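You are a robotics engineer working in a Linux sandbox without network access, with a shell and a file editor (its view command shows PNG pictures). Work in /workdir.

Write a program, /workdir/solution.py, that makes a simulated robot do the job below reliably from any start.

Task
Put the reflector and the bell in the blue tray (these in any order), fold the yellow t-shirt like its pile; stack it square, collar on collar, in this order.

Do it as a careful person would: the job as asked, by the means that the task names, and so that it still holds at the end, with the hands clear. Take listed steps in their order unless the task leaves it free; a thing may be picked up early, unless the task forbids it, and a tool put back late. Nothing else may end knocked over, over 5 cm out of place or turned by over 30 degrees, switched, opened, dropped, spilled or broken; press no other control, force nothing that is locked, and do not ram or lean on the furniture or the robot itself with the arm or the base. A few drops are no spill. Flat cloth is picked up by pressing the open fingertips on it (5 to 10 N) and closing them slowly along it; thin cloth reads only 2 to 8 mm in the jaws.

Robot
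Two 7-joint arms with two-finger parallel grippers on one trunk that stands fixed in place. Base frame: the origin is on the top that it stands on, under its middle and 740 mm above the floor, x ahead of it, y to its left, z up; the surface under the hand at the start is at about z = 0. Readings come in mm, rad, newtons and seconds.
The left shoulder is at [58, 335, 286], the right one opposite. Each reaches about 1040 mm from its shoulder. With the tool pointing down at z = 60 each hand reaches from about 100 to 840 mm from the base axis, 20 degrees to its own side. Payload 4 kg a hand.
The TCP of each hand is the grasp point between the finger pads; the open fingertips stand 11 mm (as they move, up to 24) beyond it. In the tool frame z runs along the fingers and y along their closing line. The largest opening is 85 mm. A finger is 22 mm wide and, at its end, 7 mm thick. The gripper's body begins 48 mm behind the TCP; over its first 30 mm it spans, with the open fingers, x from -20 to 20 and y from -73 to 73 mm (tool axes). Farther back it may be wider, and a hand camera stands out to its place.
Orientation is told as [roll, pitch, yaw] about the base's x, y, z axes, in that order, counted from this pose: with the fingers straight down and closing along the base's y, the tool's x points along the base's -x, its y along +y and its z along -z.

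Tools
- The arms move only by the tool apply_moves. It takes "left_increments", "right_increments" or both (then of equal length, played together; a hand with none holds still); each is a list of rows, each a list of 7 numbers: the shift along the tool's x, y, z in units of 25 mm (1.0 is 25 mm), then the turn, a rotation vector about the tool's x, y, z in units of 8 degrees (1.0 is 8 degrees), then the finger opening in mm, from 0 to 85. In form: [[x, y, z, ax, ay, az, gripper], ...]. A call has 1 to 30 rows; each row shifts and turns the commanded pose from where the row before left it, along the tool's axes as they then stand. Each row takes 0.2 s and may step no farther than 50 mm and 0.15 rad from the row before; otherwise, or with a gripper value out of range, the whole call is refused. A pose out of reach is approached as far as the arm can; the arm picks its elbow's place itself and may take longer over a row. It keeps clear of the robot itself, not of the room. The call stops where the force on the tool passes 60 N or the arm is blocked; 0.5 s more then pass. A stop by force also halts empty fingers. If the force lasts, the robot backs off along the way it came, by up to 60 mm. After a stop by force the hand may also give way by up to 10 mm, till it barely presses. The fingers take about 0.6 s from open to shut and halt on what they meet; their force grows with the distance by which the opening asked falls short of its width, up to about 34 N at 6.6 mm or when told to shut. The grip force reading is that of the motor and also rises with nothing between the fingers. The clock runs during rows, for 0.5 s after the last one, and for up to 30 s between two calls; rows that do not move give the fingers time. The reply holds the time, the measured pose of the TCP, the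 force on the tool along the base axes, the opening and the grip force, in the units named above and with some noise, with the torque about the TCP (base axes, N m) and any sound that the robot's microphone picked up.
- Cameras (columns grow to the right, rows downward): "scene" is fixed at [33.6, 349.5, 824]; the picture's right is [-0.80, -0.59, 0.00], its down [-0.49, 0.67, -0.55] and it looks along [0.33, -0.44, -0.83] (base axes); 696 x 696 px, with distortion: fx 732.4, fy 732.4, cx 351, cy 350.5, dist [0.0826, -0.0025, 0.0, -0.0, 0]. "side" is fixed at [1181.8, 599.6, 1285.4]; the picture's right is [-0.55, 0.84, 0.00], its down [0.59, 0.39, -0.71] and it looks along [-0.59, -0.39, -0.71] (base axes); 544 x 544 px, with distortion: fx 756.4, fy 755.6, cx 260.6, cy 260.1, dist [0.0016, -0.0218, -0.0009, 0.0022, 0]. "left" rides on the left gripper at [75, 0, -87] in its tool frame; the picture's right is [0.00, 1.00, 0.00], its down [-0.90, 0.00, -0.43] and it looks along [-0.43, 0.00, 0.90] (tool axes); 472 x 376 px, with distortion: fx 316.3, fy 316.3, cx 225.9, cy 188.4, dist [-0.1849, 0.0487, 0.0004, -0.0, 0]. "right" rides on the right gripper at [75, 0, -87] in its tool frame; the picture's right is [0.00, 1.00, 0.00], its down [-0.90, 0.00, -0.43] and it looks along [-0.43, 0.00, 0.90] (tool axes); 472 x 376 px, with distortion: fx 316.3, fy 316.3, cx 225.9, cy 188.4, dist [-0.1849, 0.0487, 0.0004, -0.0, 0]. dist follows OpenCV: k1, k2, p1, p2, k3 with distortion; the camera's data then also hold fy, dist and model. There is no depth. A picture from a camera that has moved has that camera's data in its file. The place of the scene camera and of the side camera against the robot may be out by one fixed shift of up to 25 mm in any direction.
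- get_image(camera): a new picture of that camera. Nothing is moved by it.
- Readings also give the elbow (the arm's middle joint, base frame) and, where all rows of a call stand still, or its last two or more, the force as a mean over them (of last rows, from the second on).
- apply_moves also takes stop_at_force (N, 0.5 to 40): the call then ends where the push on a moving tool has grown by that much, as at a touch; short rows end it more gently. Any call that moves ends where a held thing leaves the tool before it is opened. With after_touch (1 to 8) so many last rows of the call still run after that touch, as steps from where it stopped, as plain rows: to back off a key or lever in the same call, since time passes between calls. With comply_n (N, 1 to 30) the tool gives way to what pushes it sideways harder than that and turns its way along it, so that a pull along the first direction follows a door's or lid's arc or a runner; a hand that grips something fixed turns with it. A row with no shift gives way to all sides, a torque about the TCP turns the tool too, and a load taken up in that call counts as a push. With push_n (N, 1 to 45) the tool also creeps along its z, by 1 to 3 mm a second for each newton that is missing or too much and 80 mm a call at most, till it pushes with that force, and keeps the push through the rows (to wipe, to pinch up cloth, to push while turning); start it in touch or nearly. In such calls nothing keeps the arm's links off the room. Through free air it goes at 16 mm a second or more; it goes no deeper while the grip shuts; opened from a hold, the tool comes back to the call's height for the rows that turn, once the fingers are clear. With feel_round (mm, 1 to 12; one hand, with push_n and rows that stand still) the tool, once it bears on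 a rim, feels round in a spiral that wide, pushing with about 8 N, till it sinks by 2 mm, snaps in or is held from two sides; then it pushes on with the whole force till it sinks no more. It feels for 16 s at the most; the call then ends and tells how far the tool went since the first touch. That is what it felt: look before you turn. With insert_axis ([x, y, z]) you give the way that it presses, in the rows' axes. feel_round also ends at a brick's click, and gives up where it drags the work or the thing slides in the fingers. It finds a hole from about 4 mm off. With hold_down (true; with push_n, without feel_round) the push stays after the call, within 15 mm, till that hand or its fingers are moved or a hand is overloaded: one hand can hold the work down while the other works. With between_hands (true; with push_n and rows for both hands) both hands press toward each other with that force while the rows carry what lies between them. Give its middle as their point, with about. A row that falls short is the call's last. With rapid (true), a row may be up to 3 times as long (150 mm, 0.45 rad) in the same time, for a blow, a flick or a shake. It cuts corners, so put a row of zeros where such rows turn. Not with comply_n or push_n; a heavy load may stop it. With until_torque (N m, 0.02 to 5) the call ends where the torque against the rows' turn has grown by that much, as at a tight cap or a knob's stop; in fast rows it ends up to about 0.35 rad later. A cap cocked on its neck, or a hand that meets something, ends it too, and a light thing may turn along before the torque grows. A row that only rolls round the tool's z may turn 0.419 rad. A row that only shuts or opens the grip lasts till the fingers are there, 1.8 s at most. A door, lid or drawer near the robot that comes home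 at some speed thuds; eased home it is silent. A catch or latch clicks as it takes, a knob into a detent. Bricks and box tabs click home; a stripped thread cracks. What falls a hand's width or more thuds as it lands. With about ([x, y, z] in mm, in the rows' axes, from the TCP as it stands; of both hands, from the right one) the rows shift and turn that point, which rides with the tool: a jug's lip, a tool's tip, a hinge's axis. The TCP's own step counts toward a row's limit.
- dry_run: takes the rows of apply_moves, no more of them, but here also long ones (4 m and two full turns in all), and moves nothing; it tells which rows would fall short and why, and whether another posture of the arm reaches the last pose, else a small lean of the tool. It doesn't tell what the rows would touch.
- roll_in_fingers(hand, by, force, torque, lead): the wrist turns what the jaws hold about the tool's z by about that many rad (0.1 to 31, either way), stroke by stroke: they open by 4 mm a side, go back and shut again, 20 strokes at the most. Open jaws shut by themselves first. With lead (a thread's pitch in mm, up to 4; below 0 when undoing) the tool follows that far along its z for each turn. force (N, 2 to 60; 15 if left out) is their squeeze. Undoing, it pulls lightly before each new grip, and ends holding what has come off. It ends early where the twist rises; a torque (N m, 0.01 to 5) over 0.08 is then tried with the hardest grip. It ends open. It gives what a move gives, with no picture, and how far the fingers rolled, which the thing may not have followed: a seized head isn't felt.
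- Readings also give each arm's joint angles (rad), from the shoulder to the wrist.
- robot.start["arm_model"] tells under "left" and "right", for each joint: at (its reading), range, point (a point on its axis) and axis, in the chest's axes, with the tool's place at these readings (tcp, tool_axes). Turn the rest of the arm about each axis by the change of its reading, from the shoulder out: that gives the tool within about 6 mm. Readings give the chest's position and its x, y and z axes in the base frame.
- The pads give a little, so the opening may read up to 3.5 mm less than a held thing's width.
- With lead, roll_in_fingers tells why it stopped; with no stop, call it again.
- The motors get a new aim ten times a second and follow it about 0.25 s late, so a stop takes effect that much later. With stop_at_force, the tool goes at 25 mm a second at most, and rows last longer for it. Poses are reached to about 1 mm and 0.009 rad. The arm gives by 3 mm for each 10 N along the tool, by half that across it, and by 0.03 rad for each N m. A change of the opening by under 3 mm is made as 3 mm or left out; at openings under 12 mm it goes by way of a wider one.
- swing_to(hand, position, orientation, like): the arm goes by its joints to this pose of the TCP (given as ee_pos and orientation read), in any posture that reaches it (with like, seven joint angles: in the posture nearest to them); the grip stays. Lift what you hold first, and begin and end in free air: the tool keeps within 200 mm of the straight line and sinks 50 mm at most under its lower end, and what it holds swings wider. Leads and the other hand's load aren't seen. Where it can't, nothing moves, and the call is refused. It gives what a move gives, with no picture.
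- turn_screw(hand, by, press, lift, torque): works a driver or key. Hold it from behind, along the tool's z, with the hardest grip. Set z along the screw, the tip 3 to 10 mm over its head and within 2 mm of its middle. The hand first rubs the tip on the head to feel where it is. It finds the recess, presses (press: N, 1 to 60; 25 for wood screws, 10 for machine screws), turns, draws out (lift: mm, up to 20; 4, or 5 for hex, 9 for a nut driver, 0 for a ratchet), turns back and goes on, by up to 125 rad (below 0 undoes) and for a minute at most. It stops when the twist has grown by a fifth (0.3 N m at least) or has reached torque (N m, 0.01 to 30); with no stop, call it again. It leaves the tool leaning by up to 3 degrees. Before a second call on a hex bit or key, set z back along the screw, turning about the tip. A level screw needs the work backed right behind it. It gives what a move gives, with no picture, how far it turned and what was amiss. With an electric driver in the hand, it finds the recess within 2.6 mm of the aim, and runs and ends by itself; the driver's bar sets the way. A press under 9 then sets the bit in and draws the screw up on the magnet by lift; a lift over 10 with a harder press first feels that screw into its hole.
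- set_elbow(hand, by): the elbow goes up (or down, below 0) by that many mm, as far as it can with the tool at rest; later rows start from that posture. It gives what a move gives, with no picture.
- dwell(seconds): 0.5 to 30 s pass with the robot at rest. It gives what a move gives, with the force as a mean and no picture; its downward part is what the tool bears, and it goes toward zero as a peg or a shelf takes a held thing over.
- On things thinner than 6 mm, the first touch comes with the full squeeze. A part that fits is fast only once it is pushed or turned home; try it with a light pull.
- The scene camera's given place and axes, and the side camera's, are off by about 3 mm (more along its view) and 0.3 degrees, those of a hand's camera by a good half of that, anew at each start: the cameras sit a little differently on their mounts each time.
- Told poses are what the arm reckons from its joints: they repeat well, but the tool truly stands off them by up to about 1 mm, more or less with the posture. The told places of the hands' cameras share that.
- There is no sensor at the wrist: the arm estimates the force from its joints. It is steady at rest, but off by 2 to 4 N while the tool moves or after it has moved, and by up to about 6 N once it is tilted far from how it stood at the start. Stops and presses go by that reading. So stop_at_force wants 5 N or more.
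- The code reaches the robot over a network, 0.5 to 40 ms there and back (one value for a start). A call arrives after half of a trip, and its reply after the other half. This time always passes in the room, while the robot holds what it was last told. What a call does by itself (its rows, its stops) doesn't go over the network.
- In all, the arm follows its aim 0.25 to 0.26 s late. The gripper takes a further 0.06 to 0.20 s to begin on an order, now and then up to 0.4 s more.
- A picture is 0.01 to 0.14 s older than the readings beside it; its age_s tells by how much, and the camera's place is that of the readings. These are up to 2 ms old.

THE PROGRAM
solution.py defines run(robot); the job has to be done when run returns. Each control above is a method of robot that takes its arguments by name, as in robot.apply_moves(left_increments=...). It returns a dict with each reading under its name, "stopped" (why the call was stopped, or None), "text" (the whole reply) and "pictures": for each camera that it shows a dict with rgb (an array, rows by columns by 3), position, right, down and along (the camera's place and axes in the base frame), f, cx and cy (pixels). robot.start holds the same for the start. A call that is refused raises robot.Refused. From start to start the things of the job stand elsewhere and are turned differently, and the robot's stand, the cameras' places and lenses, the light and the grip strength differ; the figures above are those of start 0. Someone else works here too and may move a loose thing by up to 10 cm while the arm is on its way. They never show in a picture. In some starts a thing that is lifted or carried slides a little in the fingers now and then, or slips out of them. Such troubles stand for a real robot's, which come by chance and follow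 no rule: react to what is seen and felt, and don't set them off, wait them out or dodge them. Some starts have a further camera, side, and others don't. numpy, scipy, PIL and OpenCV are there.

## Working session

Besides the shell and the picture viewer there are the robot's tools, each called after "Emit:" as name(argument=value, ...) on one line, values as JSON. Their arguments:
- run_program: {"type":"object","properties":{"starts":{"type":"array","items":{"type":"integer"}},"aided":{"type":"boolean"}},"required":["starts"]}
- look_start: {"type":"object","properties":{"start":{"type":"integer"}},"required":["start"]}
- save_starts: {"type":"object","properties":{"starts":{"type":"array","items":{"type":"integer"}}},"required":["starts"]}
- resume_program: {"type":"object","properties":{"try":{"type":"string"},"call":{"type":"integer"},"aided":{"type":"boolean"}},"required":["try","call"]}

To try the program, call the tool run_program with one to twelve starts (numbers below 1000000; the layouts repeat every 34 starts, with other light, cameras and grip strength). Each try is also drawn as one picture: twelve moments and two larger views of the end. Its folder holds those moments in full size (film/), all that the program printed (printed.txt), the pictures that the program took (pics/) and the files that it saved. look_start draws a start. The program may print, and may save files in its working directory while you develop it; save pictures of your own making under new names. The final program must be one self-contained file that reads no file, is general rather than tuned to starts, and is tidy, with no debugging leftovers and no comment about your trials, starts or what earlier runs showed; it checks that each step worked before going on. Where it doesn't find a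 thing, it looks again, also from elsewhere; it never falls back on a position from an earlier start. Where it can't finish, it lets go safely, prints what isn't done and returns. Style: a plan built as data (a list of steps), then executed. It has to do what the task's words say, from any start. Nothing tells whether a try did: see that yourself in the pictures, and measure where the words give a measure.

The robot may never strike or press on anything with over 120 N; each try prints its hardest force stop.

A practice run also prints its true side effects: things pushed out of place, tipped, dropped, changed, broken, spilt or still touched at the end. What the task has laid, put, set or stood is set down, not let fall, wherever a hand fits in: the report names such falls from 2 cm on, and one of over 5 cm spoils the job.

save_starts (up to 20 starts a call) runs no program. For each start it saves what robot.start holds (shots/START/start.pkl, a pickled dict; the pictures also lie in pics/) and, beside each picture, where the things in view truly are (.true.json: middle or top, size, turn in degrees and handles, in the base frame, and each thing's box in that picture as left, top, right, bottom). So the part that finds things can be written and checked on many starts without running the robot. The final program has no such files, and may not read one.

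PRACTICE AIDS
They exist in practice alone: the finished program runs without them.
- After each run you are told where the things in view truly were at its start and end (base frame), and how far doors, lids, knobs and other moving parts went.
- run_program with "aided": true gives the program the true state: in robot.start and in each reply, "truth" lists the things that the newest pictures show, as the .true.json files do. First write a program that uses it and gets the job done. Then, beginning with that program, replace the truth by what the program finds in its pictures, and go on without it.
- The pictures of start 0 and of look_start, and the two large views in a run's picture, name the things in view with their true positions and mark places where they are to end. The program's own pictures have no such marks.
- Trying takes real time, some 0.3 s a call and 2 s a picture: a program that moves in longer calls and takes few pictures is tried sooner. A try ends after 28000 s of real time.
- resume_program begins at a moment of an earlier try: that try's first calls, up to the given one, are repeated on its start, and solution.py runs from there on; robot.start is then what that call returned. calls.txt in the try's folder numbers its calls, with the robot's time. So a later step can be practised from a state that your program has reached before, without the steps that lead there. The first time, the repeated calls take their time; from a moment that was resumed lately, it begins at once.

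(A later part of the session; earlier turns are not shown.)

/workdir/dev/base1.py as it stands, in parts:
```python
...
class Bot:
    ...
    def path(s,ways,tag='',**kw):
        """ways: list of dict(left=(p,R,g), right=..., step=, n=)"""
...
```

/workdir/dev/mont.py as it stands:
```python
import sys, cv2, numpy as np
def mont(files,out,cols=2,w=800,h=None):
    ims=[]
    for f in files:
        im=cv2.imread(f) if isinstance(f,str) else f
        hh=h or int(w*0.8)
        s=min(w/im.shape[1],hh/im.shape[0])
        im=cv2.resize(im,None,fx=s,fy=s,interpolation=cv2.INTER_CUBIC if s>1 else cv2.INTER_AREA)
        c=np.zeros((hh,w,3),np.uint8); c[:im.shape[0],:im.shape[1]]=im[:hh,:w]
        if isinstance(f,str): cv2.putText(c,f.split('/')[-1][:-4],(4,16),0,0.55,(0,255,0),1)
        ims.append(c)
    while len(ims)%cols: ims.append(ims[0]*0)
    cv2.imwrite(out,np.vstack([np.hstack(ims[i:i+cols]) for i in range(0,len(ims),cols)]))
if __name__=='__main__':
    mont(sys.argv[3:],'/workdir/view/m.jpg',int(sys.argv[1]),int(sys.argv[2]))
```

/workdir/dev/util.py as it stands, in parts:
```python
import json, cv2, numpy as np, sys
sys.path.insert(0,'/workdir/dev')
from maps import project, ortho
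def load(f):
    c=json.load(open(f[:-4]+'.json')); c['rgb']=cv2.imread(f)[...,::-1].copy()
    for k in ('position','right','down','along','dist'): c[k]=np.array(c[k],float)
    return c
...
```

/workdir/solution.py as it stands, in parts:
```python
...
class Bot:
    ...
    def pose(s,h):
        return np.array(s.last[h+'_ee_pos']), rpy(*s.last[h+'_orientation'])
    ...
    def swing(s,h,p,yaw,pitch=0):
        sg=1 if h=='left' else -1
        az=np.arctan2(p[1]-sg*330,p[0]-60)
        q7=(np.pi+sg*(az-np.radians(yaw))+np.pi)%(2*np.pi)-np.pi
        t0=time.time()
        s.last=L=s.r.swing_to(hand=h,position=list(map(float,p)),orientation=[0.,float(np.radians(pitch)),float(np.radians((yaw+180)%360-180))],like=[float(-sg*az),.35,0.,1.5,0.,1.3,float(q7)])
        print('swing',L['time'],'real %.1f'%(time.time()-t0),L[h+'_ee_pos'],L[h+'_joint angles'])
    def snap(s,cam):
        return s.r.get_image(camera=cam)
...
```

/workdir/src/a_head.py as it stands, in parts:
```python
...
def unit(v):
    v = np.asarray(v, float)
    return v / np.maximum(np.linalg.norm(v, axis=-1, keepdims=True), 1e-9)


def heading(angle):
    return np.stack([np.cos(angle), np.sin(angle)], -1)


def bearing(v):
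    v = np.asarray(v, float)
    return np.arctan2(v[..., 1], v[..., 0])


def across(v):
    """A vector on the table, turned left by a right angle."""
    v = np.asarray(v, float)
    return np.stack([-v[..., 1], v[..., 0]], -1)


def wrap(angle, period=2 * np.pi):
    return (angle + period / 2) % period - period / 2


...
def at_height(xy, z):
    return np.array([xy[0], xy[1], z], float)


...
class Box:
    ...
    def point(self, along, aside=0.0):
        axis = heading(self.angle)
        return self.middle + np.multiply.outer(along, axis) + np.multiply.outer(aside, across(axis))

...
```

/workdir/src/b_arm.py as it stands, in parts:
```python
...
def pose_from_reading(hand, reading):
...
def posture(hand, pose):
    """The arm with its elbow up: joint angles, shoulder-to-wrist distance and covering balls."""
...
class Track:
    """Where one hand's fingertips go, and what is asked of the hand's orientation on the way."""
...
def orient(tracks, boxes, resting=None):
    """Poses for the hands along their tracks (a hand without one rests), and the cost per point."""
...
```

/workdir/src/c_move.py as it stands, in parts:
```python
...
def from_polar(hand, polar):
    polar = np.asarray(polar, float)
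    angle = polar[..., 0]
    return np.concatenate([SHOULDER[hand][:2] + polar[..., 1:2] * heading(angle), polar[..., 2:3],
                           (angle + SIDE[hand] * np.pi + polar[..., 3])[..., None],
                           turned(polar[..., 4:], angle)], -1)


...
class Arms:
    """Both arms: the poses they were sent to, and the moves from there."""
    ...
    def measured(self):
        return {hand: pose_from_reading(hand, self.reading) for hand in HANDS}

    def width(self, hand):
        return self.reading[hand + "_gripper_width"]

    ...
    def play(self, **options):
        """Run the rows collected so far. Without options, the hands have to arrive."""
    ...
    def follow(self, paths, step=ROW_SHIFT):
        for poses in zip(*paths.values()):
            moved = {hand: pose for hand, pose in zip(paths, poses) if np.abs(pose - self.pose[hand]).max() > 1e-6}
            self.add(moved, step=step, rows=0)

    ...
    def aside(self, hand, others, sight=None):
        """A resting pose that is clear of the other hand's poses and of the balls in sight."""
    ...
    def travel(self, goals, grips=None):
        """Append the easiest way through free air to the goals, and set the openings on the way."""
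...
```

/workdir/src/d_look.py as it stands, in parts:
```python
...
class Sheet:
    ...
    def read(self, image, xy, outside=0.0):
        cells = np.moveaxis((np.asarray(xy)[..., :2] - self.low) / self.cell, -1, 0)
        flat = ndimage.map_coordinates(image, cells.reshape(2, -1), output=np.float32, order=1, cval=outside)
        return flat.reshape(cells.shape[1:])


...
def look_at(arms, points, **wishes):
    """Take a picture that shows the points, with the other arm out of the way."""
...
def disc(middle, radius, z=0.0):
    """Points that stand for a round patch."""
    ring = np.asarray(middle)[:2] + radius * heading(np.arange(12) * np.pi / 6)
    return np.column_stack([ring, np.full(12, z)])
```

```bash
cd /workdir; cat > dev/x1.py <<'E'
# ---- experiment
import os, time, pickle
START=int(os.getcwd().split('start')[-1]); VAR=START//34
LOG=open('log.txt','w')
def log(*a): print(*a,file=LOG,flush=True)
_call=Arms.call
def call(self,control,**k):
    t0=time.time(); _call(self,control,**k); r=self.reading
    dev=[np.round(np.linalg.norm(posture(h,pose_from_reading(h,r))[2][14]-r[h+'_elbow'])) for h in HANDS]
    log(control,'t %.1f real %.0f'%(r['time'],time.time()-t0),r['stopped'],[(h[0],r[h+'_ee_pos'],r[h+'_ft_force'],r[h+'_gripper_width']) for h in HANDS],'elb',*dev)
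Arms.call=call
TRUTH={}
class Rob:
    def __init__(s,r): s.r=r; s.start=r.start; s.Refused=r.Refused; s.n=0; s.note(r.start)
    def note(s,x):
        for t in x.get('truth',[]): TRUTH[t['name']]=t
    def __getattr__(s,n):
        def f(**k):
            x=getattr(s.r,n)(**k); s.note(x); s.n+=1; return x
        return f
def mark(arms,tag):
    log('MARK',tag,arms.robot.n,TRUTH.get('yellow t-shirt'))
def P(xy,z): return at_height(xy,z)
def up(p,dz): return p+np.array([0,0,dz,0,0,0])
def pinch(arms,poses,opening=36,push=None):
    g={}
    if len(poses)==1:
        (h,p),=poses.items(); g={OTHER[h]:arms.aside(OTHER[h],arms.coming[h])}
    arms.travel({**g,**{h:up(p,70) for h,p in poses.items()}},{h:opening for h in poses})
    arms.play(); arms.pose=arms.measured()
    arms.add({h:up(p,12) for h,p in poses.items()}); arms.add(poses,rows=2)
    if push:
        arms.play()
        arms.add(grips={h:opening for h in poses},rows=5)
    else: arms.add(grips={h:opening for h in poses})
    for o in list(np.arange(opening-7,3,-7))+[0,0]: arms.add(grips={h:float(o) for h in poses})
    arms.play(**({'push_n':push} if push else {}))
    log('widths',[arms.width(h) for h in poses])
def carry(arms,options,tag,opening=36,push=None,step=ROW_SHIFT,mid=None,release=30,back=None):
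    res=[orient(t,arms.boxes) for t in options]
    poses,cost=min(res,key=lambda r:r[1]); log(tag,'cost',[round(r[1],1) for r in res],{h:np.round(np.degrees(p[0,3:])).tolist() for h,p in poses.items()})
    arms.coming=poses
    pinch(arms,{h:p[0] for h,p in poses.items()},opening,push)
    w0=[arms.width(h) for h in poses]
    if mid:
        arms.follow({h:p[1:mid+1] for h,p in poses.items()},step); arms.play()
        arms.robot.get_image(camera='side'); mark(arms,tag+'_mid')
        arms.follow({h:p[mid+1:] for h,p in poses.items()},step)
    else: arms.follow({h:p[1:] for h,p in poses.items()},step)
    arms.add(grips={h:release for h in poses},rows=2)
    arms.add({h:up(p[-1],25)+(0 if back is None else np.r_[back,0,0,0,0]) for h,p in poses.items()},rows=2)
    arms.add({h:up(arms.pose[h],60) for h in poses})
    arms.play()
    print(tag,'%.0f'%cost,w0,end='; ')
def lay_tracks(pl,pr,span,length,end,d,drag,closing,insist,lean_end=0.0):
    """d: direction of the laying move"""
    w=-across(d) if across(d)[1]<0 else across(d)
    w=w if w@(pl-pr)>0 else -w
    m0=(pl+pr)/2; w0=unit(pl-pr); s0=np.linalg.norm(pl-pr)
    touch=end-d*(length+drag)
    top=length+35
    mids=[m0,m0,m0*.7+touch*.3,touch,touch+d*(drag+.3*length),touch+d*(drag+.75*length),end]
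    zs=[1.5,90,top,length+10,.7*length,.25*length+5,10]
    a=wrap(bearing(w)-bearing(w0))
    turns=np.array([0,0,.6,1,1,1,1])*a
    spans=[s0,min(span,s0+30),span,span,span,span,span]
    out={}
    for h,sg in (('left',1),('right',-1)):
        pts=[P(m+sg*heading(bearing(w0)+t)*s/2,z) for m,z,t,s in zip(mids,zs,turns,spans)]
        out[h]=Track(np.array(pts),[1,0,0,0,0,0,1],closing[h],insist,turns)
    return out
def arc(a,b,z0,z1,k=.75):
    r=np.linalg.norm(b-a)/2
    return np.array([P(a+(b-a)*(1-np.cos(t))/2,z0+(z1-z0)*t/np.pi+k*r*np.sin(t)) for t in np.linspace(0,np.pi,5)])
def own():
    T=TRUTH['yellow t-shirt']; return [np.array(p[:2]) for p in T['own_corners']],np.array(T['neck'][:2]),np.array(T['centre'][:2])
def see(arms,c,r,tag):
    look_at(arms,disc(c,r)); mark(arms,tag)
def run(robot):
    try: run1(Rob(robot))
    except Setback as e: print('SETBACK',e)
def run1(robot):
    arms=Arms(robot)
    for h in ('right','left'): arms.swing(h,from_polar(h,[SIDE[h]*.0,400,330,0,0,0]))
    for az in (45,-25):
        arms.travel({h:from_polar(h,[SIDE[h]*np.radians(az),420,440,0,np.radians(25),0]) for h in HANDS}); arms.add(); arms.play()
        for h in HANDS: snap(arms,h)
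    t=TRUTH['blue tray']; tray=Box(np.array(t['centre'][:2]),np.radians(t['yaw']+90),170,130,35)
    t=TRUTH['folded yellow t-shirt']; log(t)
    arms.boxes=[tray]
    for name,slot in (('reflector',40),('bell',-40)):
        t=TRUTH[name]; look_at(arms,disc(t['centre'],70),hands=['right']); t=TRUTH[name]
        c=np.array(t['centre'][:2]); yaw=np.radians(t['yaw']); turn=wrap(tray.angle-yaw,np.pi)
        goal=tray.point(slot)
        poses,cost=orient({'right':Track(np.array([P(c,3),P(c,80),P(goal,80),P(goal,7)]),[1,1,1,1],yaw+np.pi/2,300,[0,0,turn,turn])},[])
        p=poses['right']; p[:,4:]=p[0,4:]*0
        arms.travel({'right':p[1],'left':arms.aside('left',p)},{'right':75}); arms.add({'right':p[0]},step=30); arms.add(grips={'right':0}); arms.play()
        w=arms.width('right')
        arms.follow({'right':p[1:3]}); arms.add({'right':up(p[3],12)}); arms.play()
        arms.add({'right':up(p[3],-4)}); arms.play(stop_at_force=6)
        arms.add(grips={'right':w+14},rows=2); arms.add({'right':p[2]}); arms.play()
        print(name,w,end='; ')
    pile=TRUTH['folded yellow t-shirt']
    pc=np.array(pile['centre'][:2]); 
    yc=((tray.middle[1]+100)+(pc[1]-140))/2
    o,neck,c=own(); see(arms,c,150,'heap'); o,neck,c=own()
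    A,B=o[2],o[3]; u=unit(A-B); A=A+u*4; B=B-u*14
    cl=bearing(u)+np.pi/2
    carry(arms,[lay_tracks(A,B,410,330,np.array([200,yc]),np.array([-1.,0]),30,{'left':cl,'right':cl},20)],'cuffs',mid=3,release=40)
    see(arms,[370,yc],240,'up'); o,neck,c=own()
    H=sorted(o[:2],key=lambda p:-p[1]); v=unit(H[0]-H[1]); cl=bearing(v)+np.pi/2
    drag=[10,60,35][VAR%3]
    carry(arms,[lay_tracks(H[0],H[1],305,420,np.array([165,yc]),np.array([-1.,0]),drag,{'left':cl,'right':cl},20)],'hem',mid=3,release=40)
    see(arms,[365,yc],265,'flat')
    o,neck,c=own()
    hm=(o[0]+o[1])/2; ax=unit(neck-hm); lat=across(ax)
    loc=lambda p:np.round([(p-hm)@ax,(p-hm)@lat])
    log('local',[loc(p) for p in o],loc(neck))
    for sg in (1,-1):
        o,_,_=own()
        hem=max(o[:2],key=lambda p:sg*p@lat); cuff=max(o[2:],key=lambda p:sg*p@lat)
        mirror=lambda p:p-2*lat*((p-hm)@lat-sg*90)
        tr=[Track(arc(p,mirror(p),1.5,12),[1,0,0,0,1],bearing(lat),10) for p in (hem,cuff)]
        carry(arms,[dict(zip(hs,tr)) for hs in (HANDS,HANDS[::-1])],'side%d'%sg,step=35)
        see(arms,hm+ax*200,240,'side%d'%sg)
    L=(neck-hm)@ax
    foldat=L+25-229
    tr=lambda s:Track(arc(hm+lat*s,hm+lat*s+ax*(2*foldat-12),4,22),[1,0,0,0,1],bearing(ax),10)
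    if VAR%2==0: carry(arms,[{h:tr(0)} for h in HANDS],'half',opening=45,push=7)
    else: carry(arms,[{'left':tr(70),'right':tr(-70)}],'half',opening=45,push=7)
    see(arms,hm+ax*(foldat+115),170,'half')
    T=TRUTH['yellow t-shirt']
    near=min((np.array(p[:2])-hm)@ax for p in T['corners'])
    g=hm+ax*(near+22)
    pile=TRUTH['folded yellow t-shirt']; pc=np.array(pile['centre'][:2])
    d=unit(pc-np.array(pile['neck'][:2])) if 'neck' in pile else None
    if d is None:
        d=heading(np.radians(pile['yaw'])+(np.pi/2 if pile['size'][1]>pile['size'][0] else 0)); d=d*np.sign(d[0])
    end=pc+d*(114-22); R=207; foot=end-d*R
    turn=wrap(bearing(d)-bearing(ax))
    pts=[P(g,12),P(g+ax*30,110),P(g+ax*150,R+30),P(foot,R+42+30),P(foot+d*10,R+42-3)]+[P(foot+d*R*np.sin(a),48+R*np.cos(a)*.92) for a in np.radians([30,60,90])]
    carry(arms,[{h:Track(np.array(pts),[1,0,0,0,0,0,0,1],bearing(ax),30,np.array([0,0,0,1,1,1,1,1])*turn)} for h in HANDS],'stack',opening=50,push=7,mid=3,step=35)
    see(arms,pc,170,'end')
E
cat > dev/build.sh <<'E'
#!/bin/bash
# usage: build.sh extra.py [src files glob]
cd /workdir; out=solution.py; : > $out
for f in ${SRC:-src/*.py} "$@"; do cat $f >> $out; printf '\n\n' >> $out; done
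python3 - <<'P'
s=open('/workdir/solution.py').read().rstrip()+'\n'; open('/workdir/solution.py','w').write(s); compile(s,'solution.py','exec'); print(len(s.splitlines()),'lines')
P
E
chmod +x dev/build.sh; dev/build.sh dev/x1.py; grep -h -o '{"name": "folded[^}]*}' shots/14/pics/*.true.json | head -2
```

```text
699 lines
```

```bash
cd /workdir; grep -h -o '{"name": "[^"]*"' shots/*/pics/*.true.json | sort | uniq -c;  grep -h -o '{"name": "[^"]*\(pile\|folded\)[^}]*}' shots/*/pics/*.true.json | head -4
```

```text
    136 {"name": "bell"
    128 {"name": "blue tray"
    136 {"name": "club tray"
     72 {"name": "folded yellow t-shirt"
    136 {"name": "reflector"
    136 {"name": "yellow t-shirt"
{"name": "folded yellow t-shirt", "centre": [251.0, -72.0, 31.0], "size": [189.0, 229.0, 21.0], "yaw": 136.0, "tilt": 0, "foot_top_z": [21.0, 42.0], "box": [111, -27, 271, 44]}
{"name": "folded yellow t-shirt", "centre": [245.0, -65.0, 10.0], "size": [189.0, 229.0, 21.0], "yaw": 133.0, "tilt": 0, "foot_top_z": [-2.0, 22.0], "box": [197, -27, 280, 42]}
{"name": "folded yellow t-shirt", "centre": [251.0, -72.0, 31.0], "size": [189.0, 229.0, 21.0], "yaw": 136.0, "tilt": 0, "foot_top_z": [21.0, 42.0]}
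{"name": "folded yellow t-shirt", "centre": [245.0, -65.0, 10.0], "size": [189.0, 229.0, 21.0], "yaw": 133.0, "tilt": 0, "foot_top_z": [-2.0, 22.0]}
```

```bash
cd /workdir; python3 - <<'E'
s=open('dev/x1.py').read()
s=s.replace("        for t in x.get('truth',[]): TRUTH[t['name']]=t\n","        for t in x.get('truth',[]):\n            if not (t['name'].startswith('folded') and t['centre'][2]<20): TRUTH[t['name']]=t\n")
open('dev/x1.py','w').write(s)
E
cat > dev/mock.py <<'E'
import sys, os, pickle, json, glob, copy, numpy as np, importlib.util, time
from scipy.spatial.transform import Rotation as Rot
D=np.diag([-1.,1,-1])
def load_solution(path='/workdir/solution.py'):
    sp=importlib.util.spec_from_file_location('sol',path); m=importlib.util.module_from_spec(sp); sys.modules['sol']=m; sp.loader.exec_module(m); return m
class Mock:
    class Refused(Exception): pass
    def __init__(s,start,S):
        s.S=S; s.start=pickle.load(open(f'/workdir/shots/{start%34}/start.pkl','rb'))
        s.truth=sum((json.load(open(f))['things'] for f in glob.glob(f'/workdir/shots/{start%34}/pics/*.true.json')),[])
        if not any(t['name'].startswith('folded') for t in s.truth): s.truth.append(dict(name='folded yellow t-shirt',centre=[300,450,31],size=[189,229,21],yaw=90))
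        s.start['truth']=s.truth; s.r=dict(s.start); s.rows=0
    def setp(s,h,p,R,rough):
        s.r[h+'_ee_pos']=list(np.round(p,1)); s.r[h+'_orientation']=list(Rot.from_matrix(R@D).as_euler('xyz'))
        s.r[h+'_joint angles']=list(rough)
        pose=s.S.pose_from_reading(h,s.r); j,_,b=s.S.posture(h,pose); s.r[h+'_joint angles']=list(j); s.r[h+'_elbow']=b[14]
    def swing_to(s,hand,position,orientation,like):
        s.r=dict(s.r); s.setp(hand,position,Rot.from_euler('xyz',orientation).as_matrix()@D,like); return s.r
    def apply_moves(s,**k):
        s.r=dict(s.r)
        for h in ('left','right'):
            rows=k.get(h+'_increments')
            if rows is None: continue
            assert 1<=len(rows)<=30; n=len(rows)
            p=np.array(s.r[h+'_ee_pos']); R=Rot.from_euler('xyz',s.r[h+'_orientation']).as_matrix()@D
            for r in rows:
                assert np.linalg.norm(r[:3])*25<=50 and np.radians(np.linalg.norm(r[3:6])*8)<=.15 and 0<=r[6]<=85,r
                p=p+R@np.array(r[:3])*25; R=R@Rot.from_rotvec(np.radians(np.array(r[3:6])*8)).as_matrix()
                s.setp(h,p,R,s.r[h+'_joint angles'])
            s.r[h+'_gripper_width']=max(r[6],3.0)
        s.r['time']+=n*.2+.5; s.r['text']=''; s.r['stopped']=None
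        return s.r
    def get_image(s,camera):
        return dict(pictures=s.start['pictures'],truth=s.truth)
if __name__=='__main__':
    os.makedirs('/tmp/m_start'+sys.argv[1],exist_ok=True); os.chdir('/tmp/m_start'+sys.argv[1])
    S=load_solution(); t=time.time(); S.run(Mock(int(sys.argv[1]),S)); print('cpu',time.time()-t)
E
dev/build.sh dev/x1.py; python3 dev/mock.py 14; cut -c1-200 /tmp/m_start14/log.txt | head -40
```

```text
700 lines
reflector 3.0; bell 3.0; cuffs 1 [3.0, 3.0]; hem 6 [3.0, 3.0]; side1 5 [3.0, 3.0]; side-1 0 [3.0, 3.0]; half 0 [3.0]; stack 0 [3.0]; cpu 3.053145170211792
swing_to t 0.0 real 0 None [('l', [459.3, 1.6, 372.3], [0.0, 0.0, 0.0], 85.3), ('r', [np.float64(460.0), np.float64(-330.0), np.float64(354.0)], [0.0, 0.0, 0.0], 85.3)] elb 35.0 0.0
swing_to t 0.0 real 0 None [('l', [np.float64(460.0), np.float64(330.0), np.float64(354.0)], [0.0, 0.0, 0.0], 85.3), ('r', [np.float64(460.0), np.float64(-330.0), np.float64(354.0)], [0.0, 0.0, 0.0], 
apply_moves t 2.5 real 0 None [('l', [np.float64(349.8), np.float64(619.8), np.float64(461.8)], [0.0, 0.0, 0.0], 85.0), ('r', [np.float64(349.8), np.float64(-619.8), np.float64(461.8)], [0.0, 0.0, 0.0
apply_moves t 5.6 real 0 None [('l', [np.float64(431.4), np.float64(156.8), np.float64(461.8)], [0.0, 0.0, 0.0], 85.0), ('r', [np.float64(431.4), np.float64(-156.8), np.float64(461.8)], [0.0, 0.0, 0.0
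{'name': 'folded yellow t-shirt', 'centre': [300, 450, 31], 'size': [189, 229, 21], 'yaw': 90}
apply_moves t 8.1 real 0 None [('l', [np.float64(511.0), np.float64(165.8), np.float64(404.0)], [0.0, 0.0, 0.0], 85.0), ('r', [np.float64(354.0), np.float64(-133.3), np.float64(173.5)], [0.0, 0.0, 0.0
apply_moves t 10.4 real 0 None [('l', [np.float64(511.0), np.float64(165.8), np.float64(404.0)], [0.0, 0.0, 0.0], 85.0), ('r', [np.float64(413.0), np.float64(-133.0), np.float64(27.0)], [0.0, 0.0, 0.0
apply_moves t 12.9 real 0 None [('l', [np.float64(511.0), np.float64(165.8), np.float64(404.0)], [0.0, 0.0, 0.0], 85.0), ('r', [np.float64(275.0), np.float64(-335.0), np.float64(43.0)], [0.0, 0.0, 0.0
apply_moves t 13.6 real 0 None [('l', [np.float64(511.0), np.float64(165.8), np.float64(404.0)], [0.0, 0.0, 0.0], 85.0), ('r', [np.float64(275.0), np.float64(-335.0), np.float64(27.0)], [0.0, 0.0, 0.0
apply_moves t 14.9 real 0 None [('l', [np.float64(511.0), np.float64(165.8), np.float64(404.0)], [0.0, 0.0, 0.0], 85.0), ('r', [np.float64(275.0), np.float64(-335.0), np.float64(104.0)], [0.0, 0.0, 0.
apply_moves t 18.4 real 0 None [('l', [np.float64(511.0), np.float64(165.8), np.float64(404.0)], [0.0, 0.0, 0.0], 85.0), ('r', [np.float64(405.4), np.float64(-396.3), np.float64(173.5)], [0.0, 0.0, 0.
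apply_moves t 21.9 real 0 None [('l', [np.float64(511.0), np.float64(165.8), np.float64(404.0)], [0.0, 0.0, 0.0], 85.0), ('r', [np.float64(407.0), np.float64(-455.0), np.float64(27.0)], [0.0, 0.0, 0.0
apply_moves t 23.8 real 0 None [('l', [np.float64(511.0), np.float64(165.8), np.float64(404.0)], [0.0, 0.0, 0.0], 85.0), ('r', [np.float64(355.0), np.float64(-335.0), np.float64(43.0)], [0.0, 0.0, 0.0
apply_moves t 24.5 real 0 None [('l', [np.float64(511.0), np.float64(165.8), np.float64(404.0)], [0.0, 0.0, 0.0], 85.0), ('r', [np.float64(355.0), np.float64(-335.0), np.float64(27.0)], [0.0, 0.0, 0.0
apply_moves t 25.8 real 0 None [('l', [np.float64(511.0), np.float64(165.8), np.float64(404.0)], [0.0, 0.0, 0.0], 85.0), ('r', [np.float64(355.0), np.float64(-335.0), np.float64(104.0)], [0.0, 0.0, 0.
apply_moves t 29.1 real 0 None [('l', [np.float64(538.1), np.float64(288.1), np.float64(404.0)], [0.0, 0.0, 0.0], 85.0), ('r', [np.float64(451.2), np.float64(56.8), np.float64(233.5)], [0.0, 0.0, 0.0]
MARK heap 22 {'name': 'yellow t-shirt', 'centre': [456.0, 58.0, 32.0], 'corners': [[346.0, 40.0, 2.0], [560.0, -7.0, 3.0], [556.0, 95.0, 10.0], [372.0, 151.0, 11.0]], 'top_z': 110.0, 'own_corners': [[
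cuffs cost [np.float64(1.4)] {'left': [157.0, -7.0, 3.0], 'right': [-38.0, -6.0, 5.0]}
apply_moves t 35.6 real 0 None [('l', [np.float64(377.7), np.float64(135.2), np.float64(134.5)], [0.0, 0.0, 0.0], 36.0), ('r', [np.float64(550.5), np.float64(-2.6), np.float64(95.3)], [0.0, 0.0, 0.0],
apply_moves t 36.3 real 0 None [('l', [np.float64(377.7), np.float64(135.2), np.float64(95.2)], [0.0, 0.0, 0.0], 36.0), ('r', [np.float64(550.5), np.float64(-2.6), np.float64(95.3)], [0.0, 0.0, 0.0], 
apply_moves t 39.0 real 0 None [('l', [np.float64(377.7), np.float64(135.2), np.float64(25.3)], [0.0, 0.0, 0.0], 3.0), ('r', [np.float64(550.4), np.float64(-2.6), np.float64(25.3)], [0.0, 0.0, 0.0], 3
widths [3.0, 3.0]
apply_moves t 42.1 real 0 None [('l', [np.float64(560.8), np.float64(239.4), np.float64(363.8)], [0.0, 0.0, 0.0], 3.0), ('r', [np.float64(560.0), np.float64(-167.5), np.float64(364.0)], [0.0, 0.0, 0.0
MARK cuffs_mid 27 {'name': 'yellow t-shirt', 'centre': [456.0, 58.0, 32.0], 'corners': [[346.0, 40.0, 2.0], [560.0, -7.0, 3.0], [556.0, 95.0, 10.0], [372.0, 151.0, 11.0]], 'top_z': 110.0, 'own_corners
apply_moves t 46.2 real 0 None [('l', [np.float64(202.4), np.float64(233.6), np.float64(117.2)], [0.0, 0.0, 0.0], 40.0), ('r', [np.float64(200.0), np.float64(-158.3), np.float64(117.2)], [0.0, 0.0, 0.
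apply_moves t 52.7 real 0 None [('l', [np.float64(441.1), np.float64(58.6), np.float64(363.9)], [0.0, 0.0, 0.0], 85.0), ('r', [np.float64(538.2), np.float64(-288.1), np.float64(264.0)], [0.0, 0.0, 0.0
apply_moves t 54.2 real 0 None [('l', [np.float64(369.0), np.float64(-11.6), np.float64(443.5)], [0.0, 0.0, 0.0], 85.0), ('r', [np.float64(538.2), np.float64(-288.1), np.float64(264.0)], [0.0, 0.0, 0.
MARK up 31 {'name': 'yellow t-shirt', 'centre': [456.0, 58.0, 32.0], 'corners': [[346.0, 40.0, 2.0], [560.0, -7.0, 3.0], [556.0, 95.0, 10.0], [372.0, 151.0, 11.0]], 'top_z': 110.0, 'own_corners': [[53
hem cost [np.float64(5.9)] {'left': [60.0, -26.0, -45.0], 'right': [-120.0, 4.0, 6.0]}
apply_moves t 59.1 real 0 None [('l', [np.float64(544.5), np.float64(113.5), np.float64(86.1)], [0.0, 0.0, 0.0], 36.0), ('r', [np.float64(469.5), np.float64(57.4), np.float64(95.3)], [0.0, 0.0, 0.0], 
apply_moves t 61.8 real 0 None [('l', [np.float64(544.5), np.float64(113.5), np.float64(16.1)], [0.0, 0.0, 0.0], 3.0), ('r', [np.float64(469.4), np.float64(57.3), np.float64(25.3)], [0.0, 0.0, 0.0], 3
widths [3.0, 3.0]
apply_moves t 65.7 real 0 None [('l', [np.float64(589.1), np.float64(190.2), np.float64(453.3)], [0.0, 0.0, 0.0], 3.0), ('r', [np.float64(589.1), np.float64(-114.8), np.float64(453.3)], [0.0, 0.0, 0.0
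MARK hem_mid 35 {'name': 'yellow t-shirt', 'centre': [456.0, 58.0, 32.0], 'corners': [[346.0, 40.0, 2.0], [560.0, -7.0, 3.0], [556.0, 95.0, 10.0], [372.0, 151.0, 11.0]], 'top_z': 110.0, 'own_corners':
apply_moves t 70.4 real 0 None [('l', [np.float64(169.6), np.float64(182.0), np.float64(117.2)], [0.0, 0.0, 0.0], 40.0), ('r', [np.float64(160.4), np.float64(-107.1), np.float64(117.2)], [0.0, 0.0, 0.
apply_moves t 76.9 real 0 None [('l', [np.float64(511.1), np.float64(165.8), np.float64(264.0)], [0.0, 0.0, 0.0], 85.0), ('r', [np.float64(519.1), np.float64(-266.9), np.float64(259.0)], [0.0, 0.0, 0.
apply_moves t 79.6 real 0 None [('l', [np.float64(415.2), np.float64(40.6), np.float64(513.5)], [0.0, 0.0, 0.0], 85.0), ('r', [np.float64(538.2), np.float64(-288.2), np.float64(264.0)], [0.0, 0.0, 0.0
MARK flat 39 {'name': 'yellow t-shirt', 'centre': [456.0, 58.0, 32.0], 'corners': [[346.0, 40.0, 2.0], [560.0, -7.0, 3.0], [556.0, 95.0, 10.0], [372.0, 151.0, 11.0]], 'top_z': 110.0, 'own_corners': [[
local [array([-35., -11.]), array([35., 11.]), array([111., -81.]), array([-18.,  76.])] [140.   0.]
side1 cost [np.float64(4.6), np.float64(4.6)] {'left': [192.0, -15.0, -3.0], 'right': [-18.0, 29.0, -9.0]}
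```

```bash
cd /workdir; python3 - <<'E'
s=open('dev/x1.py').read()
s=s.replace("    g={}\n    if len(poses)==1:","    g={}; poses={h:up(p,7*np.sin(np.linalg.norm(p[4:]))) for h,p in poses.items()}\n    if len(poses)==1:")
open('dev/x1.py','w').write(s)
E
dev/build.sh dev/x1.py; python3 dev/mock.py 16
```

```text
700 lines
reflector 3.0; bell 3.0; cuffs 2 [3.0, 3.0]; hem 4 [3.0, 3.0]; side1 4 [3.0, 3.0]; side-1 0 [3.0, 3.0]; half 0 [3.0]; stack 1 [3.0]; cpu 3.105665445327759
```

Emit:
run_program(starts=[14,48,82,16,50,84,1,35,9,43,78,112], aided=true)

```text
start 14: the program ran to its end; ended at 33 s after 12 calls; force stops 0; side effects: club reflector is still touched; picture: runs/008_start14/film.png
truly, at the start (base frame, mm): reflector middle [413.0, -133.0, 12.0], turned 10.0 degrees; club tray top [315.0, -335.0, 4.0], turned 90.0 degrees; bell middle [407.0, -455.0, 18.0], turned -19.0 degrees; yellow t-shirt middle [456.0, 58.0, 32.0], its own corners (two of the hem, then the upper outer ends) [[535.0, 97.0, 2.0], [471.0, 60.0, 2.0], [378.0, 134.0, 1.0], [537.0, 8.0, 1.0]], the middle of its top edge [366.0, 49.0, 2.0], 21% lying open; blue tray middle [315.0, -335.0, 18.0], turned 90.0 degrees
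truly, at the end (base frame, mm): reflector middle [275.0, -334.0, 40.0], turned 0.0 degrees; club tray top [315.0, -335.0, 4.0], turned 90.0 degrees; bell middle [407.0, -455.0, 18.0], turned -19.0 degrees; yellow t-shirt middle [456.0, 58.0, 32.0], its own corners (two of the hem, then the upper outer ends) [[535.0, 97.0, 2.0], [471.0, 60.0, 2.0], [378.0, 134.0, 1.0], [537.0, 8.0, 1.0]], the middle of its top edge [366.0, 49.0, 2.0], 21% lying open; blue tray middle [315.0, -335.0, 18.0], turned 90.0 degrees
SETBACK the move ended early: out of reach

start 48: the program ran to its end; ended at 32 s after 12 calls; force stops 0; side effects: none; picture: runs/008_start48/film.png
truly, at the start (base frame, mm): reflector middle [413.0, -133.0, 12.0], turned 10.0 degrees; club tray top [315.0, -335.0, 4.0], turned 90.0 degrees; bell middle [407.0, -455.0, 18.0], turned -19.0 degrees; yellow t-shirt middle [456.0, 58.0, 32.0], its own corners (two of the hem, then the upper outer ends) [[535.0, 97.0, 2.0], [471.0, 60.0, 2.0], [378.0, 134.0, 1.0], [537.0, 8.0, 1.0]], the middle of its top edge [366.0, 49.0, 2.0], 21% lying open; blue tray middle [315.0, -335.0, 18.0], turned 90.0 degrees
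truly, at the end (base frame, mm): reflector middle [343.0, -106.0, 12.0], turned 14.0 degrees; club tray top [315.0, -335.0, 4.0], turned 90.0 degrees; bell middle [407.0, -455.0, 18.0], turned -19.0 degrees; yellow t-shirt middle [456.0, 58.0, 32.0], its own corners (two of the hem, then the upper outer ends) [[535.0, 97.0, 2.0], [471.0, 60.0, 2.0], [378.0, 134.0, 1.0], [537.0, 8.0, 1.0]], the middle of its top edge [366.0, 49.0, 2.0], 21% lying open; blue tray middle [315.0, -335.0, 18.0], turned 90.0 degrees
SETBACK the move ended early: out of reach

start 82: the program ran to its end; ended at 33 s after 12 calls; force stops 0; side effects: club reflector is still touched; picture: runs/008_start82/film.png
truly, at the start (base frame, mm): reflector middle [413.0, -133.0, 12.0], turned 10.0 degrees; club tray top [315.0, -335.0, 4.0], turned 90.0 degrees; bell middle [406.0, -455.0, 18.0], turned -19.0 degrees; yellow t-shirt middle [456.0, 58.0, 32.0], its own corners (two of the hem, then the upper outer ends) [[535.0, 97.0, 2.0], [471.0, 60.0, 2.0], [378.0, 134.0, 1.0], [537.0, 8.0, 1.0]], the middle of its top edge [366.0, 49.0, 2.0], 21% lying open; blue tray middle [315.0, -335.0, 18.0], turned 90.0 degrees
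truly, at the end (base frame, mm): reflector middle [276.0, -337.0, 49.0], turned 0.0 degrees; club tray top [315.0, -335.0, 4.0], turned 90.0 degrees; bell middle [406.0, -455.0, 18.0], turned -19.0 degrees; yellow t-shirt middle [456.0, 58.0, 32.0], its own corners (two of the hem, then the upper outer ends) [[535.0, 97.0, 2.0], [471.0, 60.0, 2.0], [378.0, 134.0, 1.0], [537.0, 8.0, 1.0]], the middle of its top edge [366.0, 49.0, 2.0], 21% lying open; blue tray middle [315.0, -335.0, 18.0], turned 90.0 degrees
SETBACK the move ended early: out of reach

start 16: the program ran to its end; ended at 198 s after 62 calls; force stops 0; side effects: none; picture: runs/008_start16/film.png
truly, at the start (base frame, mm): reflector middle [380.0, -325.0, 12.0], turned -74.0 degrees; club tray top [315.0, -185.0, 4.0], turned 90.0 degrees; bell middle [508.0, -296.0, 18.0], turned 152.0 degrees; yellow t-shirt middle [340.0, 179.0, 32.0], its own corners (two of the hem, then the upper outer ends) [[427.0, 198.0, 2.0], [356.0, 177.0, 2.0], [283.0, 272.0, 1.0], [408.0, 111.0, 1.0]], the middle of its top edge [251.0, 192.0, 2.0], 21% lying open; blue tray middle [315.0, -185.0, 18.0], turned 90.0 degrees
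truly, at the end (base frame, mm): reflector middle [387.0, -398.0, 12.0], turned -70.0 degrees; club tray top [315.0, -187.0, 4.0], turned 90.0 degrees; bell middle [357.0, -185.0, 22.0], turned 180.0 degrees; yellow t-shirt middle [475.0, 520.0, 61.0], its own corners (two of the hem, then the upper outer ends) [[433.0, 440.0, 54.0], [362.0, 533.0, 46.0], [454.0, 489.0, 54.0], [452.0, 578.0, 58.0]], the middle of its top edge [349.0, 499.0, 45.0], 24% lying open; folded yellow t-shirt middle [427.0, 536.0, 31.0], turned 96.0 degrees; folded yellow t-shirt middle [425.0, 541.0, 10.0], turned 93.0 degrees; blue tray middle [315.0, -187.0, 18.0], turned 90.0 degrees
reflector 0.0; bell 43.7; cuffs 2 [3.3, 2.2]; hem 2 [1.9, 1.9]; side1 1 [3.0, 3.7]; side-1 0 [3.0, 3.0]; half 0 [3.3]; stack 0 [8.1];

start 50: the program ran to its end; ended at 222 s after 63 calls; force stops 0; side effects: none; picture: runs/008_start50/film.png
truly, at the start (base frame, mm): reflector middle [380.0, -325.0, 12.0], turned -74.0 degrees; club tray top [315.0, -185.0, 4.0], turned 90.0 degrees; bell middle [508.0, -296.0, 18.0], turned 152.0 degrees; yellow t-shirt middle [340.0, 179.0, 32.0], its own corners (two of the hem, then the upper outer ends) [[427.0, 198.0, 2.0], [356.0, 177.0, 2.0], [283.0, 272.0, 1.0], [408.0, 111.0, 1.0]], the middle of its top edge [251.0, 192.0, 2.0], 21% lying open; blue tray middle [315.0, -185.0, 18.0], turned 90.0 degrees
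truly, at the end (base frame, mm): reflector middle [275.0, -184.0, 16.0], turned 0.0 degrees; club tray top [315.0, -185.0, 4.0], turned 90.0 degrees; bell middle [356.0, -185.0, 22.0], turned -179.0 degrees; yellow t-shirt middle [536.0, 542.0, 38.0], its own corners (two of the hem, then the upper outer ends) [[395.0, 480.0, 56.0], [432.0, 577.0, 59.0], [530.0, 506.0, 55.0], [550.0, 605.0, 30.0]], the middle of its top edge [446.0, 522.0, 55.0], 25% lying open; folded yellow t-shirt middle [427.0, 536.0, 31.0], turned 96.0 degrees; blue tray middle [315.0, -185.0, 18.0], turned 90.0 degrees
reflector 38.0; bell 43.6; cuffs 2 [2.3, 2.3]; hem 2 [2.3, 1.6]; side1 1 [2.0, 2.9]; side-1 0 [2.0, 2.3]; half 4 [3.2, 4.9]; stack 0 [10.1];

start 84: the program ran to its end; ended at 209 s after 62 calls; force stops 0; side effects: none; picture: runs/008_start84/film.png
truly, at the start (base frame, mm): reflector middle [380.0, -325.0, 12.0], turned -74.0 degrees; club tray top [315.0, -185.0, 4.0], turned 90.0 degrees; bell middle [508.0, -296.0, 18.0], turned 152.0 degrees; yellow t-shirt middle [340.0, 179.0, 32.0], its own corners (two of the hem, then the upper outer ends) [[427.0, 198.0, 2.0], [356.0, 177.0, 2.0], [283.0, 272.0, 1.0], [408.0, 111.0, 1.0]], the middle of its top edge [251.0, 192.0, 2.0], 21% lying open; blue tray middle [315.0, -185.0, 18.0], turned 90.0 degrees
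truly, at the end (base frame, mm): reflector middle [276.0, -185.0, 16.0], turned 0.0 degrees; club tray top [315.0, -185.0, 4.0], turned 90.0 degrees; bell middle [356.0, -185.0, 22.0], turned -180.0 degrees; yellow t-shirt middle [489.0, 532.0, 59.0], its own corners (two of the hem, then the upper outer ends) [[397.0, 463.0, 52.0], [385.0, 528.0, 47.0], [513.0, 499.0, 65.0], [471.0, 545.0, 53.0]], the middle of its top edge [371.0, 513.0, 43.0], 24% lying open; folded yellow t-shirt middle [427.0, 536.0, 31.0], turned 96.0 degrees; folded yellow t-shirt middle [425.0, 541.0, 10.0], turned 93.0 degrees; blue tray middle [315.0, -185.0, 18.0], turned 90.0 degrees
reflector 38.1; bell 43.5; cuffs 2 [3.2, 2.4]; hem 2 [2.9, 1.6]; side1 1 [2.9, 3.2]; side-1 0 [3.2, 2.4]; half 0 [4.0]; stack 0 [8.0];

start 1: the program ran to its end; ended at 175 s after 46 calls; force stops 0; side effects: club tray was pushed out of place; club tee is still touched; picture: runs/008_start1/film.png
truly, at the start (base frame, mm): reflector middle [384.0, -503.0, 12.0], turned 122.0 degrees; club tray top [444.0, -281.0, 4.0], turned 0.0 degrees; bell middle [561.0, -193.0, 18.0], turned 129.0 degrees; yellow t-shirt middle [393.0, -18.0, 32.0], its own corners (two of the hem, then the upper outer ends) [[470.0, 25.0, 2.0], [408.0, -15.0, 2.0], [311.0, 55.0, 1.0], [477.0, -63.0, 1.0]], the middle of its top edge [304.0, -31.0, 2.0], 21% lying open; blue tray middle [444.0, -281.0, 18.0], turned 0.0 degrees
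truly, at the end (base frame, mm): reflector middle [435.0, -176.0, 20.0], turned 66.0 degrees; club tray top [436.0, -222.0, 6.0], turned -8.0 degrees; bell middle [436.0, -247.0, 23.0], turned 86.0 degrees; yellow t-shirt middle [379.0, -12.0, 8.0], its own corners (two of the hem, then the upper outer ends) [[155.0, -83.0, 56.0], [165.0, 10.0, 15.0], [483.0, -36.0, 17.0], [488.0, -102.0, 20.0]], the middle of its top edge [580.0, 20.0, 2.0], 61% lying open; blue tray middle [436.0, -223.0, 20.0], turned -8.0 degrees
reflector 38.1; bell 43.5; cuffs 1 [3.2, 3.2]; hem 3 [1.6, 1.6]; side1 0 [3.2, 1.9]; SETBACK the move ended early: stopped in row 5 (right hand): the held thing left the tool; the commanded pose is now the measured one

start 35: the program ran to its end; ended at 134 s after 40 calls; force stops 0; side effects: club pile is still touched; club tee is still touched; picture: runs/008_start35/film.png
truly, at the start (base frame, mm): reflector middle [384.0, -503.0, 12.0], turned 122.0 degrees; club tray top [444.0, -281.0, 4.0], turned 0.0 degrees; bell middle [561.0, -193.0, 18.0], turned 129.0 degrees; yellow t-shirt middle [393.0, -18.0, 32.0], its own corners (two of the hem, then the upper outer ends) [[470.0, 25.0, 2.0], [408.0, -15.0, 2.0], [312.0, 54.0, 1.0], [477.0, -64.0, 1.0]], the middle of its top edge [304.0, -31.0, 2.0], 21% lying open; blue tray middle [444.0, -281.0, 18.0], turned 0.0 degrees
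truly, at the end (base frame, mm): reflector middle [443.0, -243.0, 16.0], turned 90.0 degrees; club tray top [444.0, -281.0, 4.0], turned 0.0 degrees; bell middle [444.0, -322.0, 22.0], turned 90.0 degrees; yellow t-shirt middle [372.0, 27.0, 4.0], its own corners (two of the hem, then the upper outer ends) [[164.0, -145.0, 16.0], [141.0, 158.0, 10.0], [440.0, 256.0, 8.0], [508.0, -185.0, 13.0]], the middle of its top edge [573.0, 45.0, 2.0], 96% lying open; folded yellow t-shirt middle [344.0, 324.0, 25.0], turned 92.0 degrees; folded yellow t-shirt middle [346.0, 364.0, 10.0], turned 87.0 degrees
reflector 38.1; bell 43.7; cuffs 1 [2.8, 2.5]; hem 3 [2.5, 1.6]; SETBACK the move ended early: stopped in row 7 (left hand): the held thing left the tool; the commanded pose is now the measured one

start 9: the program ran to its end; ended at 32 s after 12 calls; force stops 0; side effects: club reflector is still touched; picture: runs/008_start9/film.png
truly, at the start (base frame, mm): reflector middle [422.0, -267.0, 12.0], turned 2.0 degrees; club tray top [265.0, -235.0, 4.0], turned 90.0 degrees; bell middle [326.0, -420.0, 18.0], turned 28.0 degrees; yellow t-shirt middle [294.0, 82.0, 32.0], its own corners (two of the hem, then the upper outer ends) [[382.0, 88.0, 2.0], [309.0, 78.0, 2.0], [251.0, 182.0, 1.0], [351.0, 5.0, 1.0]], the middle of its top edge [207.0, 107.0, 2.0], 22% lying open; blue tray middle [265.0, -235.0, 18.0], turned 90.0 degrees
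truly, at the end (base frame, mm): reflector middle [243.0, -237.0, 89.0], turned 0.0 degrees; club tray top [265.0, -235.0, 4.0], turned 90.0 degrees; bell middle [326.0, -420.0, 18.0], turned 28.0 degrees; yellow t-shirt middle [294.0, 82.0, 32.0], its own corners (two of the hem, then the upper outer ends) [[382.0, 88.0, 2.0], [309.0, 78.0, 2.0], [251.0, 182.0, 1.0], [351.0, 5.0, 1.0]], the middle of its top edge [207.0, 107.0, 2.0], 22% lying open; blue tray middle [265.0, -235.0, 18.0], turned 90.0 degrees
SETBACK the move ended early: out of reach

start 43: the program ran to its end; ended at 33 s after 12 calls; force stops 0; side effects: club reflector is still touched; picture: runs/008_start43/film.png
truly, at the start (base frame, mm): reflector middle [422.0, -267.0, 12.0], turned 2.0 degrees; club tray top [265.0, -235.0, 4.0], turned 90.0 degrees; bell middle [326.0, -420.0, 18.0], turned 28.0 degrees; yellow t-shirt middle [294.0, 82.0, 32.0], its own corners (two of the hem, then the upper outer ends) [[382.0, 88.0, 2.0], [309.0, 78.0, 2.0], [251.0, 182.0, 1.0], [351.0, 5.0, 1.0]], the middle of its top edge [207.0, 107.0, 2.0], 22% lying open; blue tray middle [265.0, -235.0, 18.0], turned 90.0 degrees
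truly, at the end (base frame, mm): reflector middle [243.0, -238.0, 89.0], turned 0.0 degrees; club tray top [265.0, -235.0, 4.0], turned 90.0 degrees; bell middle [326.0, -420.0, 18.0], turned 28.0 degrees; yellow t-shirt middle [294.0, 82.0, 32.0], its own corners (two of the hem, then the upper outer ends) [[382.0, 88.0, 2.0], [309.0, 78.0, 2.0], [251.0, 182.0, 1.0], [351.0, 5.0, 1.0]], the middle of its top edge [207.0, 107.0, 2.0], 22% lying open; blue tray middle [265.0, -235.0, 18.0], turned 90.0 degrees
SETBACK the move ended early: out of reach

start 78: the program ran to its end; ended at 208 s after 61 calls; force stops 0; side effects: none; picture: runs/008_start78/film.png
truly, at the start (base frame, mm): reflector middle [482.0, -165.0, 12.0], turned 126.0 degrees; club tray top [315.0, -185.0, 4.0], turned 90.0 degrees; bell middle [427.0, -360.0, 18.0], turned 93.0 degrees; yellow t-shirt middle [396.0, 88.0, 32.0], its own corners (two of the hem, then the upper outer ends) [[473.0, 131.0, 2.0], [411.0, 91.0, 2.0], [314.0, 160.0, 1.0], [480.0, 43.0, 1.0]], the middle of its top edge [307.0, 74.0, 2.0], 21% lying open; blue tray middle [315.0, -185.0, 18.0], turned 90.0 degrees
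truly, at the end (base frame, mm): reflector middle [275.0, -185.0, 16.0], turned 180.0 degrees; club tray top [315.0, -185.0, 4.0], turned 90.0 degrees; bell middle [355.0, -185.0, 22.0], turned 180.0 degrees; yellow t-shirt middle [413.0, 535.0, 60.0], its own corners (two of the hem, then the upper outer ends) [[310.0, 489.0, 30.0], [334.0, 605.0, 48.0], [410.0, 497.0, 65.0], [276.0, 551.0, 49.0]], the middle of its top edge [341.0, 547.0, 43.0], 24% lying open; folded yellow t-shirt middle [389.0, 555.0, 31.0], turned 63.0 degrees; folded yellow t-shirt middle [396.0, 557.0, 10.0], turned 60.0 degrees; blue tray middle [315.0, -185.0, 18.0], turned 90.0 degrees
reflector 38.0; bell 43.6; cuffs 2 [2.8, 2.8]; hem 2 [2.0, 2.4]; side1 1 [2.0, 3.6]; side-1 0 [8.0, 2.4]; half 0 [4.0]; stack 0 [8.0];

start 112: the program ran to its end; ended at 200 s after 60 calls; force stops 0; side effects: none; picture: runs/008_start112/film.png
truly, at the start (base frame, mm): reflector middle [482.0, -165.0, 12.0], turned 126.0 degrees; club tray top [315.0, -185.0, 4.0], turned 90.0 degrees; bell middle [427.0, -360.0, 18.0], turned 93.0 degrees; yellow t-shirt middle [396.0, 88.0, 32.0], its own corners (two of the hem, then the upper outer ends) [[473.0, 131.0, 2.0], [411.0, 91.0, 2.0], [314.0, 160.0, 1.0], [480.0, 43.0, 1.0]], the middle of its top edge [307.0, 74.0, 2.0], 21% lying open; blue tray middle [315.0, -185.0, 18.0], turned 90.0 degrees
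truly, at the end (base frame, mm): reflector middle [275.0, -185.0, 16.0], turned 180.0 degrees; club tray top [315.0, -185.0, 4.0], turned 90.0 degrees; bell middle [355.0, -185.0, 22.0], turned 180.0 degrees; yellow t-shirt middle [456.0, 517.0, 46.0], its own corners (two of the hem, then the upper outer ends) [[320.0, 529.0, 55.0], [340.0, 601.0, 53.0], [444.0, 474.0, 61.0], [492.0, 561.0, 51.0]], the middle of its top edge [365.0, 530.0, 63.0], 25% lying open; folded yellow t-shirt middle [389.0, 555.0, 31.0], turned 63.0 degrees; folded yellow t-shirt middle [396.0, 557.0, 10.0], turned 60.0 degrees; blue tray middle [315.0, -185.0, 18.0], turned 90.0 degrees
reflector 38.0; bell 43.6; cuffs 2 [2.3, 2.6]; hem 2 [2.0, 1.7]; side1 1 [2.3, 2.3]; side-1 0 [2.3, 2.3]; half 4 [2.3, 4.3]; stack 0 [10.6];
```

```bash
cd /workdir; cat > dev/marks.py <<'E'
import sys, glob, re, cv2, numpy as np, os
sys.path.insert(0,'/workdir/dev')
from mont import mont
# usage: marks.py RUN tags(comma) starts...
run,tags=sys.argv[1],sys.argv[2].split(','); W=int(os.environ.get('W',330))
ims=[]
for s in sys.argv[3:]:
    d=f'/workdir/runs/{run}_start{s}'
    M={l.split()[1]:int(l.split()[2]) for l in open(d+'/log.txt') if l.startswith('MARK')}
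    for t in tags:
        f=glob.glob(f'{d}/pics/{M.get(t,999):03d}_*.png')
        im=cv2.imread(f[0]) if f else np.zeros((376,472,3),np.uint8)
        cv2.putText(im,f'{s} {t}',(4,24),0,.8,(0,255,0),2); ims.append(im)
mont(ims,'/workdir/view/m.jpg',int(os.environ.get('C',len(tags))),W)
E
W=300 python3 dev/marks.py 008 up,flat,side1,side-1,half,end 16 50 84 78 112 1 35
```

```text
(no output)
```

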